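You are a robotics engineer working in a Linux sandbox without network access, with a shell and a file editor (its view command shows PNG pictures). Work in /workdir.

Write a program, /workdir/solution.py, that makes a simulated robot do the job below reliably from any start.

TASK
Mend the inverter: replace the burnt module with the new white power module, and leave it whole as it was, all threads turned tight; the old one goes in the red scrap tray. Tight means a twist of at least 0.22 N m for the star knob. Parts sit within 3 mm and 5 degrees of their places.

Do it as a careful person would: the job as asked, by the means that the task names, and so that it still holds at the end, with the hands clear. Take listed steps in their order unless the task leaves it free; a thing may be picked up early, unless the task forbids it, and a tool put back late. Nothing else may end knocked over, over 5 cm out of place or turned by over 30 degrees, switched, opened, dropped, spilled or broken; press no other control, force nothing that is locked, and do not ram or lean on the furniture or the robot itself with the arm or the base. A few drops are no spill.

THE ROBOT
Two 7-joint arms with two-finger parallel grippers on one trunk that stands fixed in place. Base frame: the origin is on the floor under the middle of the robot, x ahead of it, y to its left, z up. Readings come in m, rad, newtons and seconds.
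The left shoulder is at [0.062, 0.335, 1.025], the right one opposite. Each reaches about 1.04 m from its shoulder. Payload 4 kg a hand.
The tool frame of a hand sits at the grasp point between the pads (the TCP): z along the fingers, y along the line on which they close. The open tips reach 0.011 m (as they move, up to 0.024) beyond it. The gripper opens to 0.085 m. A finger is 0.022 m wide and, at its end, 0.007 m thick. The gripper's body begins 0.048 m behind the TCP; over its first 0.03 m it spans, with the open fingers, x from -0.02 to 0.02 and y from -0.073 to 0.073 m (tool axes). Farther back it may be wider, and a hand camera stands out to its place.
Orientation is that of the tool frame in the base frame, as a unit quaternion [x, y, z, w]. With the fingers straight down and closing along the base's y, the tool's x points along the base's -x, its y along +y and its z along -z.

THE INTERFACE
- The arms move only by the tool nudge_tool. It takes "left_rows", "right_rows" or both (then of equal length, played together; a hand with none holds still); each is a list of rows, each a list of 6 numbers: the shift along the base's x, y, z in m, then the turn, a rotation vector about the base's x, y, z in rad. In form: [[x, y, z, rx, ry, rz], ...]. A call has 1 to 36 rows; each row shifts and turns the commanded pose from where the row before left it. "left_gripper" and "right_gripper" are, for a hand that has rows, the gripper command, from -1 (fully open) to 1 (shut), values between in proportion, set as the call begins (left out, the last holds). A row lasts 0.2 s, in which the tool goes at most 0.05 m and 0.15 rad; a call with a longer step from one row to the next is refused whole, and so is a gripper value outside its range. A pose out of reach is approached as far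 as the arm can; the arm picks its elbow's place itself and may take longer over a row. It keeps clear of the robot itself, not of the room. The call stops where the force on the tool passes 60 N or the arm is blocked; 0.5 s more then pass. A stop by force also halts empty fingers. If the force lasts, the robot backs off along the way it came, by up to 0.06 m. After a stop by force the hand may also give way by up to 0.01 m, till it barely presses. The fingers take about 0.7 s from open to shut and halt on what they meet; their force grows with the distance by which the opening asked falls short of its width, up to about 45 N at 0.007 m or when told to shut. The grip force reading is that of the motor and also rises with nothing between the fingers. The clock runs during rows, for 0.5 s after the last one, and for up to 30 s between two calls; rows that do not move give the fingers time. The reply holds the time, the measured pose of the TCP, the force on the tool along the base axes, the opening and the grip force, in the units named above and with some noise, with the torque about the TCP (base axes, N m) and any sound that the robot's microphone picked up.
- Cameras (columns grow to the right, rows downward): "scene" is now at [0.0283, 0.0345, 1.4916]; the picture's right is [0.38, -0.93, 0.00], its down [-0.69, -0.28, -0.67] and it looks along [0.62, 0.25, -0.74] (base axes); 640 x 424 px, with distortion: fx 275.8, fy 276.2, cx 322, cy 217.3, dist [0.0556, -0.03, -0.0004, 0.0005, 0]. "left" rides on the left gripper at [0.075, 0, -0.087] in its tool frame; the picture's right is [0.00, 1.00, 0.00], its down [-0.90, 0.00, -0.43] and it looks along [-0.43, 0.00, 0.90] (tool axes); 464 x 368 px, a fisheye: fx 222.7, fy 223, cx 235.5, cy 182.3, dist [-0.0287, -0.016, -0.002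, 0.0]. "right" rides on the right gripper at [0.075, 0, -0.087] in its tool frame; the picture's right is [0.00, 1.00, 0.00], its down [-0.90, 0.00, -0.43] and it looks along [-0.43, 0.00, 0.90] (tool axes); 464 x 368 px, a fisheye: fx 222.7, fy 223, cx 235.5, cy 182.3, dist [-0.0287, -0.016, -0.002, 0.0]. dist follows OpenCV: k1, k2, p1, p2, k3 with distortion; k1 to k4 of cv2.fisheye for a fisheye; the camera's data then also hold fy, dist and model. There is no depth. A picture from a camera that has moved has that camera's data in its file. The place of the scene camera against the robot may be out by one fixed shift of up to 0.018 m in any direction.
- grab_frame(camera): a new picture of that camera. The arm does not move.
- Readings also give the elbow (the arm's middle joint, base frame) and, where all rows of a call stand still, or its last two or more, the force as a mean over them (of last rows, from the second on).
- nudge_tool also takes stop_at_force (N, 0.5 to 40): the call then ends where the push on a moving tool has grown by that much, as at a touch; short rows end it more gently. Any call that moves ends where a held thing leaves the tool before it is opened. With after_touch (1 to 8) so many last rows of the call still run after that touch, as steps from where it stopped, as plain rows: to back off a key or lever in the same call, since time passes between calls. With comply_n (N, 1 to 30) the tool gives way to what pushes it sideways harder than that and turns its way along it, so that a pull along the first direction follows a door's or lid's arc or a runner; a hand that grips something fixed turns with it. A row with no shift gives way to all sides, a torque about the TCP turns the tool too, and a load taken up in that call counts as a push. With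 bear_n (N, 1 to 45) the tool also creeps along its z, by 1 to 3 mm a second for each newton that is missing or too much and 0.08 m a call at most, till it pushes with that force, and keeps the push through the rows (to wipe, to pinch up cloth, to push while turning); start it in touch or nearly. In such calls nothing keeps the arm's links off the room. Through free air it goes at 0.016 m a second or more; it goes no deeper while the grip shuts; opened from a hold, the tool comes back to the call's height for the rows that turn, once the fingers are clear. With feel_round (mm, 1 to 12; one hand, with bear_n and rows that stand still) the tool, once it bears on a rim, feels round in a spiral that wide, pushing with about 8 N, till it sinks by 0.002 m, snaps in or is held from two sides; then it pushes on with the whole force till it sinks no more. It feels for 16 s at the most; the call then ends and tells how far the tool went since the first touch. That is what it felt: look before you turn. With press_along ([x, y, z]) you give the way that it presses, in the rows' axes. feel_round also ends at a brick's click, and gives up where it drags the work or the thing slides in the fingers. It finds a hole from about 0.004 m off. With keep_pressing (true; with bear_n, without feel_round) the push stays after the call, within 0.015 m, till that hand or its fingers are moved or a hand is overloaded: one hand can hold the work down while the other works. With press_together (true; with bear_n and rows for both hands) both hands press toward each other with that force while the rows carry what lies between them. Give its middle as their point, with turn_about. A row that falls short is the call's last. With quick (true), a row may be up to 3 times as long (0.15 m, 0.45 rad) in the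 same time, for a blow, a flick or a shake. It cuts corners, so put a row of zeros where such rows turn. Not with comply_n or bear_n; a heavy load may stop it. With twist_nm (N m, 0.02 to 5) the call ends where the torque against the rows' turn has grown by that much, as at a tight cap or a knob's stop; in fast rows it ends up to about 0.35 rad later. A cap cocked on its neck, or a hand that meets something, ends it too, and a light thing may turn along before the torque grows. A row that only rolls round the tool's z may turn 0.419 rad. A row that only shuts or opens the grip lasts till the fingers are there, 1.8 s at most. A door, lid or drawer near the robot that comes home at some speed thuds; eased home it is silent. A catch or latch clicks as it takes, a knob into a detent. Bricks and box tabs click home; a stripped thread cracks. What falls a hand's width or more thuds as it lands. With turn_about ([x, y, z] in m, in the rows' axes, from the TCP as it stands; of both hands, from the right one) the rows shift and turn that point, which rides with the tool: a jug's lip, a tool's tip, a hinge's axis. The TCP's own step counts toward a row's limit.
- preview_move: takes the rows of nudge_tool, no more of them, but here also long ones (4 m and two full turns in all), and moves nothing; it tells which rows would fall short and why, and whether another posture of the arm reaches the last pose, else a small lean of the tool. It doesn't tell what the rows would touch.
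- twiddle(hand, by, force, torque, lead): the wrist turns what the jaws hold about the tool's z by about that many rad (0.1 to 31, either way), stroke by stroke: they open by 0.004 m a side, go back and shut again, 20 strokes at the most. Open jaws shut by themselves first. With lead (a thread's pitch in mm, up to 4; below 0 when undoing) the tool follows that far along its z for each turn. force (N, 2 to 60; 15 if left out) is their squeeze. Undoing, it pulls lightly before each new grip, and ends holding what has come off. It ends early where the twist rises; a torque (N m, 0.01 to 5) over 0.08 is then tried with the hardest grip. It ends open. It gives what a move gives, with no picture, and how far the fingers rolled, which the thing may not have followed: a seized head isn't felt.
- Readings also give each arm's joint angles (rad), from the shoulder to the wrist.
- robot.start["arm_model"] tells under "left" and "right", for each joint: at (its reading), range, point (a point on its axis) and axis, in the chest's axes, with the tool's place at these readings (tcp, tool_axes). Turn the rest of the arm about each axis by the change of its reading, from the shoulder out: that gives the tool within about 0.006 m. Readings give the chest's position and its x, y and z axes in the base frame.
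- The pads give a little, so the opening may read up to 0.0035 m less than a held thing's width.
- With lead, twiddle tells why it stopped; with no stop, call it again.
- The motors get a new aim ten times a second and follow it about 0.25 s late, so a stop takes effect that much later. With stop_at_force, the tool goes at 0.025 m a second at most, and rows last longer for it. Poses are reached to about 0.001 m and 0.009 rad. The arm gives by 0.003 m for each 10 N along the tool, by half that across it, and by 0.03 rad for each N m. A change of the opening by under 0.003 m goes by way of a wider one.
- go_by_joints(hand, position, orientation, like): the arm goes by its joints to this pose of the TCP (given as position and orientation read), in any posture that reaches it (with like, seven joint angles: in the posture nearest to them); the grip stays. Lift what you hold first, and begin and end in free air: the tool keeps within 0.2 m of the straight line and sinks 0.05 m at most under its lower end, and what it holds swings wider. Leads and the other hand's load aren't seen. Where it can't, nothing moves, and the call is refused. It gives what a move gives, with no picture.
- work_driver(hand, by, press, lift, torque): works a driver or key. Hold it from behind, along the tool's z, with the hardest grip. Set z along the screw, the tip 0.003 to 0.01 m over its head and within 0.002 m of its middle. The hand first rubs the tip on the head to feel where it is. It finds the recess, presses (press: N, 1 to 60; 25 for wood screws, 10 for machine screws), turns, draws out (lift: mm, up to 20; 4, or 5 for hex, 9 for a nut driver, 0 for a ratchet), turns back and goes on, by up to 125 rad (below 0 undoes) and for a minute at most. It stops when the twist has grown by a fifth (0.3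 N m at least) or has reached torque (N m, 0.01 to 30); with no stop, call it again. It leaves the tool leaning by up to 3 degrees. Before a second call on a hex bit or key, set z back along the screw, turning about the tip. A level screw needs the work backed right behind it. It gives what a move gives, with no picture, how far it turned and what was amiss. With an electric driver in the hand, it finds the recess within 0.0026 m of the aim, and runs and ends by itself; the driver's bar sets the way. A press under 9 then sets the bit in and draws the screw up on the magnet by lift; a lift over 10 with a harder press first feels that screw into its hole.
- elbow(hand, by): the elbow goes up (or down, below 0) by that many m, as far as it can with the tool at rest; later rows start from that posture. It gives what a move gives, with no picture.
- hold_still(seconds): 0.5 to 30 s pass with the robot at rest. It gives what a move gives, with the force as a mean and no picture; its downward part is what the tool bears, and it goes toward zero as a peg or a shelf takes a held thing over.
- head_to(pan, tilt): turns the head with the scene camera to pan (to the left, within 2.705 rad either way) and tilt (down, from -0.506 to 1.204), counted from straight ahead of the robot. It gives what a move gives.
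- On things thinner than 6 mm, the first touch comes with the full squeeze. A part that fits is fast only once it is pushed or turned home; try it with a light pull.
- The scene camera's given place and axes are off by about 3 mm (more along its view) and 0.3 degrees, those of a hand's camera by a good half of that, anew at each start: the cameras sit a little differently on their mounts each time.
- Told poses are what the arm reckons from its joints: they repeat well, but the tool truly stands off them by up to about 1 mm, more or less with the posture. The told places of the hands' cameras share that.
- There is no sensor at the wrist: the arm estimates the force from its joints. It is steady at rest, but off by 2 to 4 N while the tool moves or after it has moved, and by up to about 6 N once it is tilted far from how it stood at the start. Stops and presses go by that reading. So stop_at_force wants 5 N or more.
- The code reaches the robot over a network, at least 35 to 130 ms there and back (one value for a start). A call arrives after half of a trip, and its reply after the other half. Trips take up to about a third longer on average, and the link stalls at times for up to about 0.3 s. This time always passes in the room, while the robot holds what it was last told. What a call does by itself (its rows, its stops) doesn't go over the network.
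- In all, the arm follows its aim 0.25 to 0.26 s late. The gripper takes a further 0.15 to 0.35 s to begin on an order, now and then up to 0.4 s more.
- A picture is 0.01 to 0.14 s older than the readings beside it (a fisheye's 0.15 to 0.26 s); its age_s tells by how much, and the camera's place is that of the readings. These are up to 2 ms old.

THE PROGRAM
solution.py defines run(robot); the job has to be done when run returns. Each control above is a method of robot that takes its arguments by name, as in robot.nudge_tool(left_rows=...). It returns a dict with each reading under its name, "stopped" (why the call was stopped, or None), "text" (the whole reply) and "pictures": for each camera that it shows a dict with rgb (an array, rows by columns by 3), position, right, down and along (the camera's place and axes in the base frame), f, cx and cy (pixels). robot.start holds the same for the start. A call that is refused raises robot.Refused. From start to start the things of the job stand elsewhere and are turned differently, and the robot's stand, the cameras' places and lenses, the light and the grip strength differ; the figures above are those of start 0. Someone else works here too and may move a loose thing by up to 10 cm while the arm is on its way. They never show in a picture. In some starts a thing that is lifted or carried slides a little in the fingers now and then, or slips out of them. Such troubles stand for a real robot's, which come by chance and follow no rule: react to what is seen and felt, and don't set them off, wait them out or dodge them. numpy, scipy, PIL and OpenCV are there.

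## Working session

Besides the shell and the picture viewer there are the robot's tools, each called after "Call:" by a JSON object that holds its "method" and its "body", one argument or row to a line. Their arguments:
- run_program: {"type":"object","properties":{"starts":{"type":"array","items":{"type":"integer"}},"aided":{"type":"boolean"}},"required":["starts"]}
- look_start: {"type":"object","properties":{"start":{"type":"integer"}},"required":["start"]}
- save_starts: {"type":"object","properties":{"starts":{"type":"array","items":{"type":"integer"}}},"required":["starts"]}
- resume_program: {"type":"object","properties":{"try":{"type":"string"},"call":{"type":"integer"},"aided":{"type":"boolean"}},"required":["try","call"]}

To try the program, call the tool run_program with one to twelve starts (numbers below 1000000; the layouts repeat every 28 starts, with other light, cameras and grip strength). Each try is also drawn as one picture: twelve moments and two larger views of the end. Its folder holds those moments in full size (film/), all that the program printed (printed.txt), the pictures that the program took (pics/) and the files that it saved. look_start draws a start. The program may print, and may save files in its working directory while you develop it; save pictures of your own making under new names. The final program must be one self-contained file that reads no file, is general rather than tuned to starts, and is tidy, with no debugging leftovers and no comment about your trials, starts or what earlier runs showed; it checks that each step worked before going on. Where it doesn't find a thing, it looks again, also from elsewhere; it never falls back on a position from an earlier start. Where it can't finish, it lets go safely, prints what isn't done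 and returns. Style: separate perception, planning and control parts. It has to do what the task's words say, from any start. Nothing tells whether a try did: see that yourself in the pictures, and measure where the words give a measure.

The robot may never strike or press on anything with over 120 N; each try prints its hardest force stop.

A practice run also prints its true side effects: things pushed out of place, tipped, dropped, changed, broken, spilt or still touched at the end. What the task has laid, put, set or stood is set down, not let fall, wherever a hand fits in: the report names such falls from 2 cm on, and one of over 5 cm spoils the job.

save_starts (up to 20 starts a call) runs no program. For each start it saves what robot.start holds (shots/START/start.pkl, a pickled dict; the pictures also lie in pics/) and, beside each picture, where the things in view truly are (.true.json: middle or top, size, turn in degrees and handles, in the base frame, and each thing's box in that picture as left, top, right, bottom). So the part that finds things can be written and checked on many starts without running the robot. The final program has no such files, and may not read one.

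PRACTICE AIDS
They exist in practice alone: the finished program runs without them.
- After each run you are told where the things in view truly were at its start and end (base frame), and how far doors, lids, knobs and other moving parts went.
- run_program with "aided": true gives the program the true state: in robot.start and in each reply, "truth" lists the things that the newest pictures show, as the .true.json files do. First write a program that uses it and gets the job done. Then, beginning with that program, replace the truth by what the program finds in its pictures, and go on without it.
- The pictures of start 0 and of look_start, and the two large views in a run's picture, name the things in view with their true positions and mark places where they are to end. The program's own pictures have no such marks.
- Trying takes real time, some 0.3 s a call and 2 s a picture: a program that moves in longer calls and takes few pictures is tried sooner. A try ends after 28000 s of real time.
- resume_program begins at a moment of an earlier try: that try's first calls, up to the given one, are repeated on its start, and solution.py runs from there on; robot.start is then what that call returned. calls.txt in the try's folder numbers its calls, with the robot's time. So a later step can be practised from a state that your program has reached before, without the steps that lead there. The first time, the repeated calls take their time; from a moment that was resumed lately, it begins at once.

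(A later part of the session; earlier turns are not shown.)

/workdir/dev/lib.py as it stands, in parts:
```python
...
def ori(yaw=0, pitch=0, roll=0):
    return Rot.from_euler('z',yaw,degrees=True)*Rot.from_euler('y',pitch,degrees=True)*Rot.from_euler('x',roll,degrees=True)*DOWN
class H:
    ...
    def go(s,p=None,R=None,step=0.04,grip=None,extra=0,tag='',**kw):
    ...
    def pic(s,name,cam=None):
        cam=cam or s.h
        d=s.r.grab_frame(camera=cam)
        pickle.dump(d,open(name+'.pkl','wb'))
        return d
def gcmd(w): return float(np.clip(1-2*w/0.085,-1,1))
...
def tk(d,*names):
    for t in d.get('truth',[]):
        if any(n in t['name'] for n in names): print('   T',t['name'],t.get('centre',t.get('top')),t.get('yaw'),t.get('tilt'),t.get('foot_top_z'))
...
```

```bash
cd /workdir; grep -v '^ *\[\]' runs/012_start0/printed.txt | sed 's/stopped in row.*/STOP/; s/pics.*//; s/ 0 \[0\.[0-9, .]*\]//; s/ w 0.03.*stop//' | cut -c1-160
```

```text
 t 705.7 p [0.6595, 0.336, 0.8441] rv [-1.000e-01  3.000e-01  1.148e+02] F [0.5, -0.7, 1.5] T [0.16, 0.13, -0.12] w 0.0475 gf 0.0 stop None 
 t 707.0 p [0.6599, 0.3362, 0.8444] rv [-3.000e-01  1.000e-01  1.148e+02] F [1.3, -0.8, 1.5] T [0.25, -0.08, -0.05] None 
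tw0 t 708.2 p [0.6599, 0.3362, 0.8443] rv [ -0.3  -0.  110.8] F [-5.4, -1.4, 21.1] T [0.2, 0.48, 0.5] None 
   T star knob [0.66, 0.336, 0.826] 171.0
   T finned heat sink [0.66, 0.336, 0.783] -91.0
tw1 t 709.4 p [0.66, 0.3362, 0.8442] rv [ -0.3  -0.  105.5] F [-5.8, -1.9, 18.0] T [0.32, 0.07, 0.58] None 
tw2 t 710.6 p [0.66, 0.3362, 0.8441] rv [ -0.3  -0.  100.6] F [-6.8, -2.4, 20.9] T [0.42, 0.3, 0.67] None 
   T star knob [0.66, 0.336, 0.826] 162.0
   T finned heat sink [0.66, 0.336, 0.783] -91.0
tw3 t 711.8 p [0.6603, 0.3363, 0.8441] rv [-0.3  0.1 95.8] F [-5.6, -3.8, 20.0] T [0.71, 0.4, 0.77] None 
tw4 t 712.9 p [0.6603, 0.3363, 0.844] rv [-0.3 -0.1 90.8] F [-5.8, -2.2, 19.6] T [0.33, 0.6, 0.86] None 
   T star knob [0.66, 0.336, 0.826] 153.0
   T finned heat sink [0.66, 0.336, 0.783] -91.0
tw5 t 714.1 p [0.6603, 0.3362, 0.8437] rv [-0.4 -0.1 85.7] F [-6.0, -2.0, 20.4] T [0.28, 0.43, 1.1] None 
tw6 t 715.3 p [0.6601, 0.3357, 0.8422] rv [-0.2 -0.4 80. ] F [-6.0, -1.0, 18.1] T [0.2, 0.16, 0.73] None 
   T star knob [0.66, 0.336, 0.826] 149.0
   T finned heat sink [0.66, 0.336, 0.783] -91.0
tw7 t 716.5 p [0.6602, 0.3358, 0.8409] rv [-0.1 -0.1 74.9] F [-4.8, 0.3, 19.0] T [-0.08, 0.36, 0.73] None 
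tw8 t 717.6 p [0.6602, 0.3358, 0.8399] rv [-0.2 -0.1 69.9] F [-4.3, -1.0, 18.4] T [-0.13, 0.16, 0.75] None 
   T star knob [0.66, 0.336, 0.826] 149.0
   T finned heat sink [0.66, 0.336, 0.783] -91.0
tw9 t 718.8 p [0.6603, 0.3359, 0.8389] rv [-0.2 -0.2 64.5] F [-5.2, 0.5, 18.1] T [0.0, 0.11, 0.52] None 
tw10 t 720.0 p [0.6606, 0.3362, 0.8377] rv [-0.2  0.  58.5] F [-6.9, 0.4, 16.6] T [0.1, -0.01, 0.11] None 
   T star knob [0.66, 0.336, 0.826] 147.0
   T finned heat sink [0.66, 0.336, 0.783] -91.0
tw11 t 721.2 p [0.6606, 0.3362, 0.8377] rv [-0.2 -0.1 53.7] F [-7.7, 0.1, 20.9] T [0.2, 0.18, 0.42] None 
tw12 t 722.5 p [0.6607, 0.3361, 0.838] rv [ 0.  -0.5 48.4] F [-6.8, -0.1, 20.0] T [0.29, 0.25, 0.4] None 
   T star knob [0.66, 0.336, 0.826] 138.0
   T finned heat sink [0.66, 0.336, 0.783] -91.0
tw13 t 723.8 p [0.6607, 0.3361, 0.838] rv [ 0.  -0.4 43.5] F [-5.7, 0.0, 20.2] T [0.04, 0.08, 0.38] None 
tw14 t 724.9 p [0.6608, 0.3361, 0.838] rv [ 0.  -0.2 38.2] F [-3.7, -1.8, 19.9] T [0.36, 0.26, 0.52] None 
   T star knob [0.66, 0.336, 0.826] 128.0
   T finned heat sink [0.66, 0.336, 0.783] -91.0
tw15 t 726.1 p [0.6608, 0.3361, 0.838] rv [ 0.  -0.2 33. ] F [-3.9, -0.5, 21.0] T [0.15, 0.52, 0.4] None 
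tw16 t 727.5 p [0.6608, 0.336, 0.8379] rv [ 0.1 -0.3 27.9] F [-5.9, 0.5, 19.6] T [0.12, -0.03, 0.38] None 
   T star knob [0.66, 0.336, 0.826] 118.0
   T finned heat sink [0.66, 0.336, 0.783] -91.0
tw17 t 728.7 p [0.6608, 0.336, 0.8379] rv [ 0.  -0.1 23.1] F [-4.8, 0.0, 19.7] T [0.13, 0.35, 0.32] None 
tw18 t 729.9 p [0.6607, 0.336, 0.8379] rv [ 0.  -0.2 17.7] F [-6.9, 0.0, 20.3] T [0.09, 0.25, 0.36] None 
   T star knob [0.66, 0.336, 0.826] 110.0
   T finned heat sink [0.66, 0.336, 0.783] -91.0
tw19 t 731.1 p [0.6609, 0.336, 0.8379] rv [ 0.  -0.3 12.5] F [-3.5, 0.6, 19.7] T [0.12, 0.34, 0.41] None 
tw20 t 732.3 p [0.6609, 0.336, 0.8379] rv [ 0.  -0.2  7. ] F [-1.8, -0.3, 20.8] T [0.17, 0.46, 0.27] None 
   T star knob [0.66, 0.336, 0.826] 109.0
   T finned heat sink [0.66, 0.336, 0.783] -91.0
tw21 t 733.5 p [0.6609, 0.3359, 0.838] rv [ 0.  -0.3  1.9] F [-2.9, -0.9, 20.1] T [0.23, 0.43, 0.39] None 
```

```bash
cd /workdir; for r in 006 007 008 009 010 011 012; do d=runs/${r}_start0; echo $r $(stat -c '%y' $d/solution.py $d/printed.txt $d/film.png | cut -c12-19) $(ls -lt --time-style=full-iso $d/*.pkl 2>/dev/null | awk '{print substr($7,1,8)}' | sed -n '1p;$p'); done; grep -il "crack\|sound" runs/012_start0/*.txt; cat dev/lib.py > solution.py; cat >> solution.py <<'E'
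import time
def probe(h,c,z0,z1,offs,R,name):
    for o in offs:
        o=np.array(o)*1e-3
        h.go([c[0]+o[0],c[1]+o[1],z0],R,step=0.005,extra=1,tag='  pre')
        h.go([c[0]+o[0],c[1]+o[1],z1],R,step=0.002,stop_at_force=10,tag='OFF %s %s'%(name,o*1e3)); 
        h.go([h.p[0],h.p[1],z0],step=0.002,tag='  up')
        tk(h.r.grab_frame(camera='left'),'sink')
def run(robot):
    h=H(robot); t0=time.time()
    h.go([0.66,0.336,0.90]); h.go(R=ori(180)); h.go(R=ori(-90)); print(h.last['left_joint angles'])
    assert abs(h.last['left_joint angles'][6])<2
    h.go([0.665,0.559,0.90],grip=gcmd(0.07)); h.go([0.665,0.559,0.795],step=0.02); h.go(grip=1)
    h.go([0.665,0.559,0.92]); d=h.pic('g1'); tk(d,'guard','sink')
    R=ori(-91); c=[0.66,0.336]
    h.go([c[0],c[1],0.92],R); h.go([c[0],c[1],0.856],step=0.01); tk(h.pic('g2'),'guard','sink')
    probe(h,c,0.856,0.835,[(0,0),(1,0),(2,0),(3,0),(-2,0),(0,2),(0,3),(0,-2)],R,'guard')
    tk(h.pic('g3'),'guard','sink'); print('wall',time.time()-t0)
E
```

```text
006 15:51:55 15:58:12 00:00:00 15:58:12 15:52:45
007 15:59:23 16:05:47 00:00:00 16:05:47 16:05:04
008 16:23:37 16:28:05 00:00:00 16:28:04 16:26:21
009 16:30:23 16:36:56 00:00:00 16:36:56 16:31:59
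010 17:10:55 17:21:25 00:00:00 17:21:25 17:15:38
011 17:22:47 17:31:13 00:00:00 17:31:13 17:29:45
012 17:32:59 17:34:26 00:00:00
```

Call:
{"method": "resume_program", "body": {
  "try": "runs/010_start0",
  "call": 220,
  "aided": true
}}

```text
start 0: the program ran to its end; ended at 771 s after 44 calls; force stops 0; side effects: hb guard is still touched; picture: runs/013_start0/film.png
truly, at the start (base frame, m): white power module middle [0.665, 0.371, 0.795], turned -90.0 degrees; white power module middle [0.522, 0.328, 0.752], turned -31.0 degrees; blue clamp bar middle [0.665, 0.335, 0.81], turned -90.0 degrees; orange finger guard middle [0.665, 0.335, 0.816], turned -90.0 degrees; burnt module middle [0.665, 0.299, 0.795], turned -90.0 degrees; red scrap tray top [0.681, 0.162, 0.744], turned -147.0 degrees; finned heat sink middle [0.665, 0.335, 0.783], turned -90.0 degrees; grey caddy middle [0.651, -0.025, 0.753], turned -90.0 degrees
truly, at the end (base frame, m): white power module middle [0.66, 0.372, 0.795], turned -91.0 degrees; white power module middle [0.659, 0.3, 0.795], turned -91.0 degrees; blue clamp bar middle [0.659, 0.335, 0.81], turned -91.0 degrees; orange finger guard middle [0.66, 0.334, 0.834], turned -91.0 degrees; burnt module middle [0.681, 0.162, 0.756], turned -147.0 degrees; red scrap tray top [0.681, 0.162, 0.744], turned -147.0 degrees; finned heat sink middle [0.659, 0.336, 0.783], turned -91.0 degrees; red scrap tray middle [0.681, 0.162, 0.751], turned -147.0 degrees; leaflet middle [0.871, 0.446, 0.873], turned -93.0 degrees; grey caddy middle [0.651, -0.025, 0.753], turned -90.0 degrees; yellow cloth middle [0.868, -0.003, 0.761], its own corners [[0.853, 0.016, 0.741], [0.877, -0.101, 0.742], [0.818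, 0.025, 0.768], [0.836, 0.089, 0.741]], 20% lying open
op None pics []
OFF guard [-2.  0.] t 750.0 p [0.6599, 0.3367, 0.839] rv [  0.1  -0.1 -91. ] F [3.3, -1.2, 6.3] T [0.5, 0.14, -0.25] w 0.0455 gf 44.0 stop None pics []
  up t 752.8 p [0.6583, 0.3351, 0.8557] rv [  0.    0.  -90.6] F [1.6, -1.3, -3.0] T [0.3, 0.22, 0.04] w 0.0455 gf 44.0 stop None pics []
   T finned heat sink [0.659, 0.336, 0.783] -91.0 0 [0.74, 0.827]
  pre t 753.8 p [0.6601, 0.3378, 0.8558] rv [  0.    0.  -90.6] F [0.9, -1.3, -0.7] T [0.32, 0.18, -0.01] w 0.0455 gf 43.9 stop None pics []
OFF guard [0. 2.] t 756.6 p [0.6593, 0.3369, 0.839] rv [  0.    0.  -90.8] F [-3.4, -1.8, 0.2] T [0.3, -0.04, -0.09] w 0.0455 gf 43.7 stop stopped in row 11 (left hand): the force on the tool changed by as much as was asked; the commanded pose now lies on the row's line, as far along as the tool got pics []
  up t 759.7 p [0.6597, 0.3371, 0.8553] rv [  0.    0.  -90.6] F [2.7, -1.7, -1.1] T [0.31, 0.42, -0.01] w 0.0455 gf 44.9 stop None pics []
   T finned heat sink [0.659, 0.336, 0.783] -91.0 0 [0.74, 0.827]
  pre t 760.7 p [0.6604, 0.3399, 0.8556] rv [  0.    0.  -91.2] F [1.7, -3.5, -0.8] T [0.42, 0.18, 0.04] w 0.0455 gf 43.8 stop None pics []
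OFF guard [0. 3.] t 762.9 p [0.6606, 0.3384, 0.8484] rv [ -0.1  -0.1 -91.2] F [1.7, -2.3, 1.3] T [0.08, 0.27, 0.05] w 0.0455 gf 44.0 stop stopped in row 8 (left hand): the force on the tool changed by as much as was asked; the commanded pose now lies on the row's line, as far along as the tool got pics []
  up t 764.2 p [0.6604, 0.3402, 0.8564] rv [  0.   -0.1 -91.2] F [-2.0, -1.0, -2.7] T [0.19, -0.26, -0.04] w 0.0455 gf 44.5 stop None pics []
   T finned heat sink [0.659, 0.336, 0.783] -91.0 0 [0.74, 0.827]
  pre t 765.2 p [0.6599, 0.3352, 0.8559] rv [  0.    0.  -90.6] F [-0.8, -1.3, -1.3] T [0.25, -0.16, -0.02] w 0.0455 gf 44.6 stop None pics []
OFF guard [ 0. -2.] t 768.2 p [0.6596, 0.3369, 0.8389] rv [  0.1  -0.1 -90.8] F [1.1, 0.4, 1.0] T [0.34, 0.26, -0.17] w 0.0455 gf 43.9 stop stopped in row 11 (left hand): the force on the tool changed by as much as was asked; the commanded pose now lies on the row's line, as far along as the tool got pics []
  up t 770.5 p [0.6597, 0.3348, 0.857] rv [  0.3   0.1 -90.6] F [2.6, -2.4, -1.6] T [0.27, 0.31, -0.01] w 0.0455 gf 44.1 stop None pics []
   T finned heat sink [0.659, 0.336, 0.783] -91.0 0 [0.74, 0.827]
   T orange finger guard [0.66, 0.334, 0.834] -91.0 0 [0.801, 0.866]
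   T finned heat sink [0.659, 0.336, 0.783] -91.0 0 [0.74, 0.827]
wall 128.31536555290222
```

```bash
cd /workdir; grep -v '^  up\|^  pre' runs/013_start0/printed.txt | sed 's/ T \[[^]]*\]//; s/stopped in row.*/STOP/; s/pics.*//' | cut -c1-140 | tail -26
```

```text
 t 718.6 p [0.6644, 0.5595, 0.9201] rv [  0.1   0.1 -90.2] F [1.3, -0.1, -0.6] w 0.0455 gf 43.8 stop None 
   T orange finger guard [0.664, 0.559, 0.897] -90.0 0 [0.864, 0.929]
   T finned heat sink [0.66, 0.336, 0.783] -91.0 0 [0.74, 0.827]
 t 721.2 p [0.66, 0.3362, 0.9209] rv [ -0.1   0.  -91. ] F [0.3, -0.2, 0.1] w 0.0455 gf 44.0 stop None 
 t 723.9 p [0.6601, 0.3362, 0.8573] rv [ -0.1   0.  -91. ] F [0.6, -0.1, -0.8] w 0.0455 gf 44.1 stop None 
   T orange finger guard [0.66, 0.335, 0.834] -91.0 0 [0.801, 0.867]
   T finned heat sink [0.66, 0.336, 0.783] -91.0 0 [0.74, 0.827]
OFF guard [0. 0.] t 727.8 p [0.6601, 0.3366, 0.8392] rv [  0.1   0.  -91. ] F [-0.4, -0.8, 0.2] w 0.0455 gf 43.8 stop STOP
   T finned heat sink [0.66, 0.336, 0.783] -91.0 0 [0.74, 0.827]
OFF guard [1. 0.] t 734.3 p [0.6602, 0.3367, 0.839] rv [  0.1   0.  -91.1] F [-0.5, 0.5, 0.7] w 0.0455 gf 43.9 stop STOP
   T finned heat sink [0.66, 0.336, 0.783] -91.0 0 [0.74, 0.827]
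OFF guard [2. 0.] t 740.0 p [0.6622, 0.3349, 0.8484] rv [ -0.1   0.1 -91.1] F [-0.1, -1.1, 0.9] w 0.0455 gf 43.9 stop STOP
   T finned heat sink [0.66, 0.336, 0.783] -91.0 0 [0.74, 0.827]
OFF guard [3. 0.] t 744.7 p [0.6635, 0.3362, 0.8496] rv [ -0.1   0.  -91.1] F [0.6, -1.0, 0.6] w 0.0455 gf 44.0 stop STOP
   T finned heat sink [0.66, 0.336, 0.783] -91.0 0 [0.74, 0.827]
OFF guard [-2.  0.] t 750.0 p [0.6599, 0.3367, 0.839] rv [  0.1  -0.1 -91. ] F [3.3, -1.2, 6.3] w 0.0455 gf 44.0 stop None 
   T finned heat sink [0.659, 0.336, 0.783] -91.0 0 [0.74, 0.827]
OFF guard [0. 2.] t 756.6 p [0.6593, 0.3369, 0.839] rv [  0.    0.  -90.8] F [-3.4, -1.8, 0.2] w 0.0455 gf 43.7 stop STOP
   T finned heat sink [0.659, 0.336, 0.783] -91.0 0 [0.74, 0.827]
OFF guard [0. 3.] t 762.9 p [0.6606, 0.3384, 0.8484] rv [ -0.1  -0.1 -91.2] F [1.7, -2.3, 1.3] w 0.0455 gf 44.0 stop STOP
   T finned heat sink [0.659, 0.336, 0.783] -91.0 0 [0.74, 0.827]
OFF guard [ 0. -2.] t 768.2 p [0.6596, 0.3369, 0.8389] rv [  0.1  -0.1 -90.8] F [1.1, 0.4, 1.0] w 0.0455 gf 43.9 stop STOP
   T finned heat sink [0.659, 0.336, 0.783] -91.0 0 [0.74, 0.827]
   T orange finger guard [0.66, 0.334, 0.834] -91.0 0 [0.801, 0.866]
   T finned heat sink [0.659, 0.336, 0.783] -91.0 0 [0.74, 0.827]
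wall 128.31536555290222
```

```bash
cd /workdir
cat dev/lib.py > solution.py; cat >> solution.py <<'E'
def find(d,name,low=False):
    c=[t for t in d.get('truth',[]) if name in t['name'] and 'centre' in t and (not low or t['centre'][2]<0.78)]
    return c[0] if c else None
def run(robot):
    h=H(robot); S=robot.start
    g=find(S,'guard'); cx,cy=g['centre'][:2]
    d=np.array([0.33,-0.30,1.08])-S['right_position']
    robot.nudge_tool(right_rows=[list(map(float,np.r_[d/9,0,0,0]))]*9)
    def pic(n,cam=None):
        d=h.r.grab_frame(camera=cam or 'left'); d['state']=h.last and {k:v for k,v in h.last.items() if k.startswith('left_')}
        pickle.dump(d,open(n+'.pkl','wb')); return d
    def inhand(tag,name):
        d=pic(tag)
        c=[t for t in d['truth'] if name in t['name'] and 'centre' in t]
        p=np.array(h.last['left_position']); c.sort(key=lambda t:np.linalg.norm(t['centre']-p))
        if c: print('INHAND',tag,np.round(Rot.from_quat(h.last['left_orientation']).inv().apply(c[0]['centre']-p)*1e3,1),c[0]['yaw'],c[0]['tilt'],c[0]['centre'],h.last['left_gripper_width'],h.last['stopped'])
    pic('s0','scene')
    h.go([cx,cy,0.97],ori(0),extra=1); d=pic('v0'); m=find(d,'white',True)
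    h.go([cx,cy,0.97],ori(-90),extra=1); d=pic('v1'); m=find(d,'white',True) or m
    h.go([cx,cy,0.97],ori(-178),extra=1); d=pic('v2'); m=find(d,'white',True) or m
    h.go([cx,cy,0.89],ori(-90),extra=1); d=pic('v3'); cx,cy=find(d,'guard')['centre'][:2]
    h.go([cx,cy,0.838],step=0.02); h.go(grip=1); inhand('g0','guard')
    h.go([cx,cy,0.853],step=0.004); h.go([cx,cy,0.915],extra=1); inhand('g1','guard')
    h.go([cx,cy+0.23,0.915],extra=1); inhand('g2','guard')
    h.go([cx,cy+0.23,0.81],extra=1); inhand('g3','guard')
    h.go([cx,cy+0.23,0.785],step=0.004,stop_at_force=6); h.go(grip=-1)
    h.go([cx,cy+0.23,0.87],extra=1); pic('v4')
    h.go([cx,cy,0.88],extra=1); d=pic('v5'); m=find(d,'white',True) or m
    if m is None or m['centre'][0]>0.7: return
    yaw=(m['yaw']+180)%180-180; x,y=m['centre'][:2]
    h.go([x,y,0.88],ori(yaw),grip=gcmd(0.07),extra=1); d=pic('m0'); m2=find(d,'white',True); print(m,m2)
    if m2: x,y=m2['centre'][:2]; yaw=(m2['yaw']+180)%180-180
    h.go([x,y,0.82],ori(yaw),extra=1); pic('m1')
    h.go([x,y,0.769],step=0.01,stop_at_force=15); h.go(grip=1); inhand('m2','white')
    h.go([x,y,0.88],extra=1); inhand('m3','white')
    h.go([0.56,cy+0.15,0.88],ori(-90),extra=1); inhand('m4','white')
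    h.go([0.56,cy+0.15,0.79],extra=1); inhand('m5','white')
E
```

```text
(no output)
```

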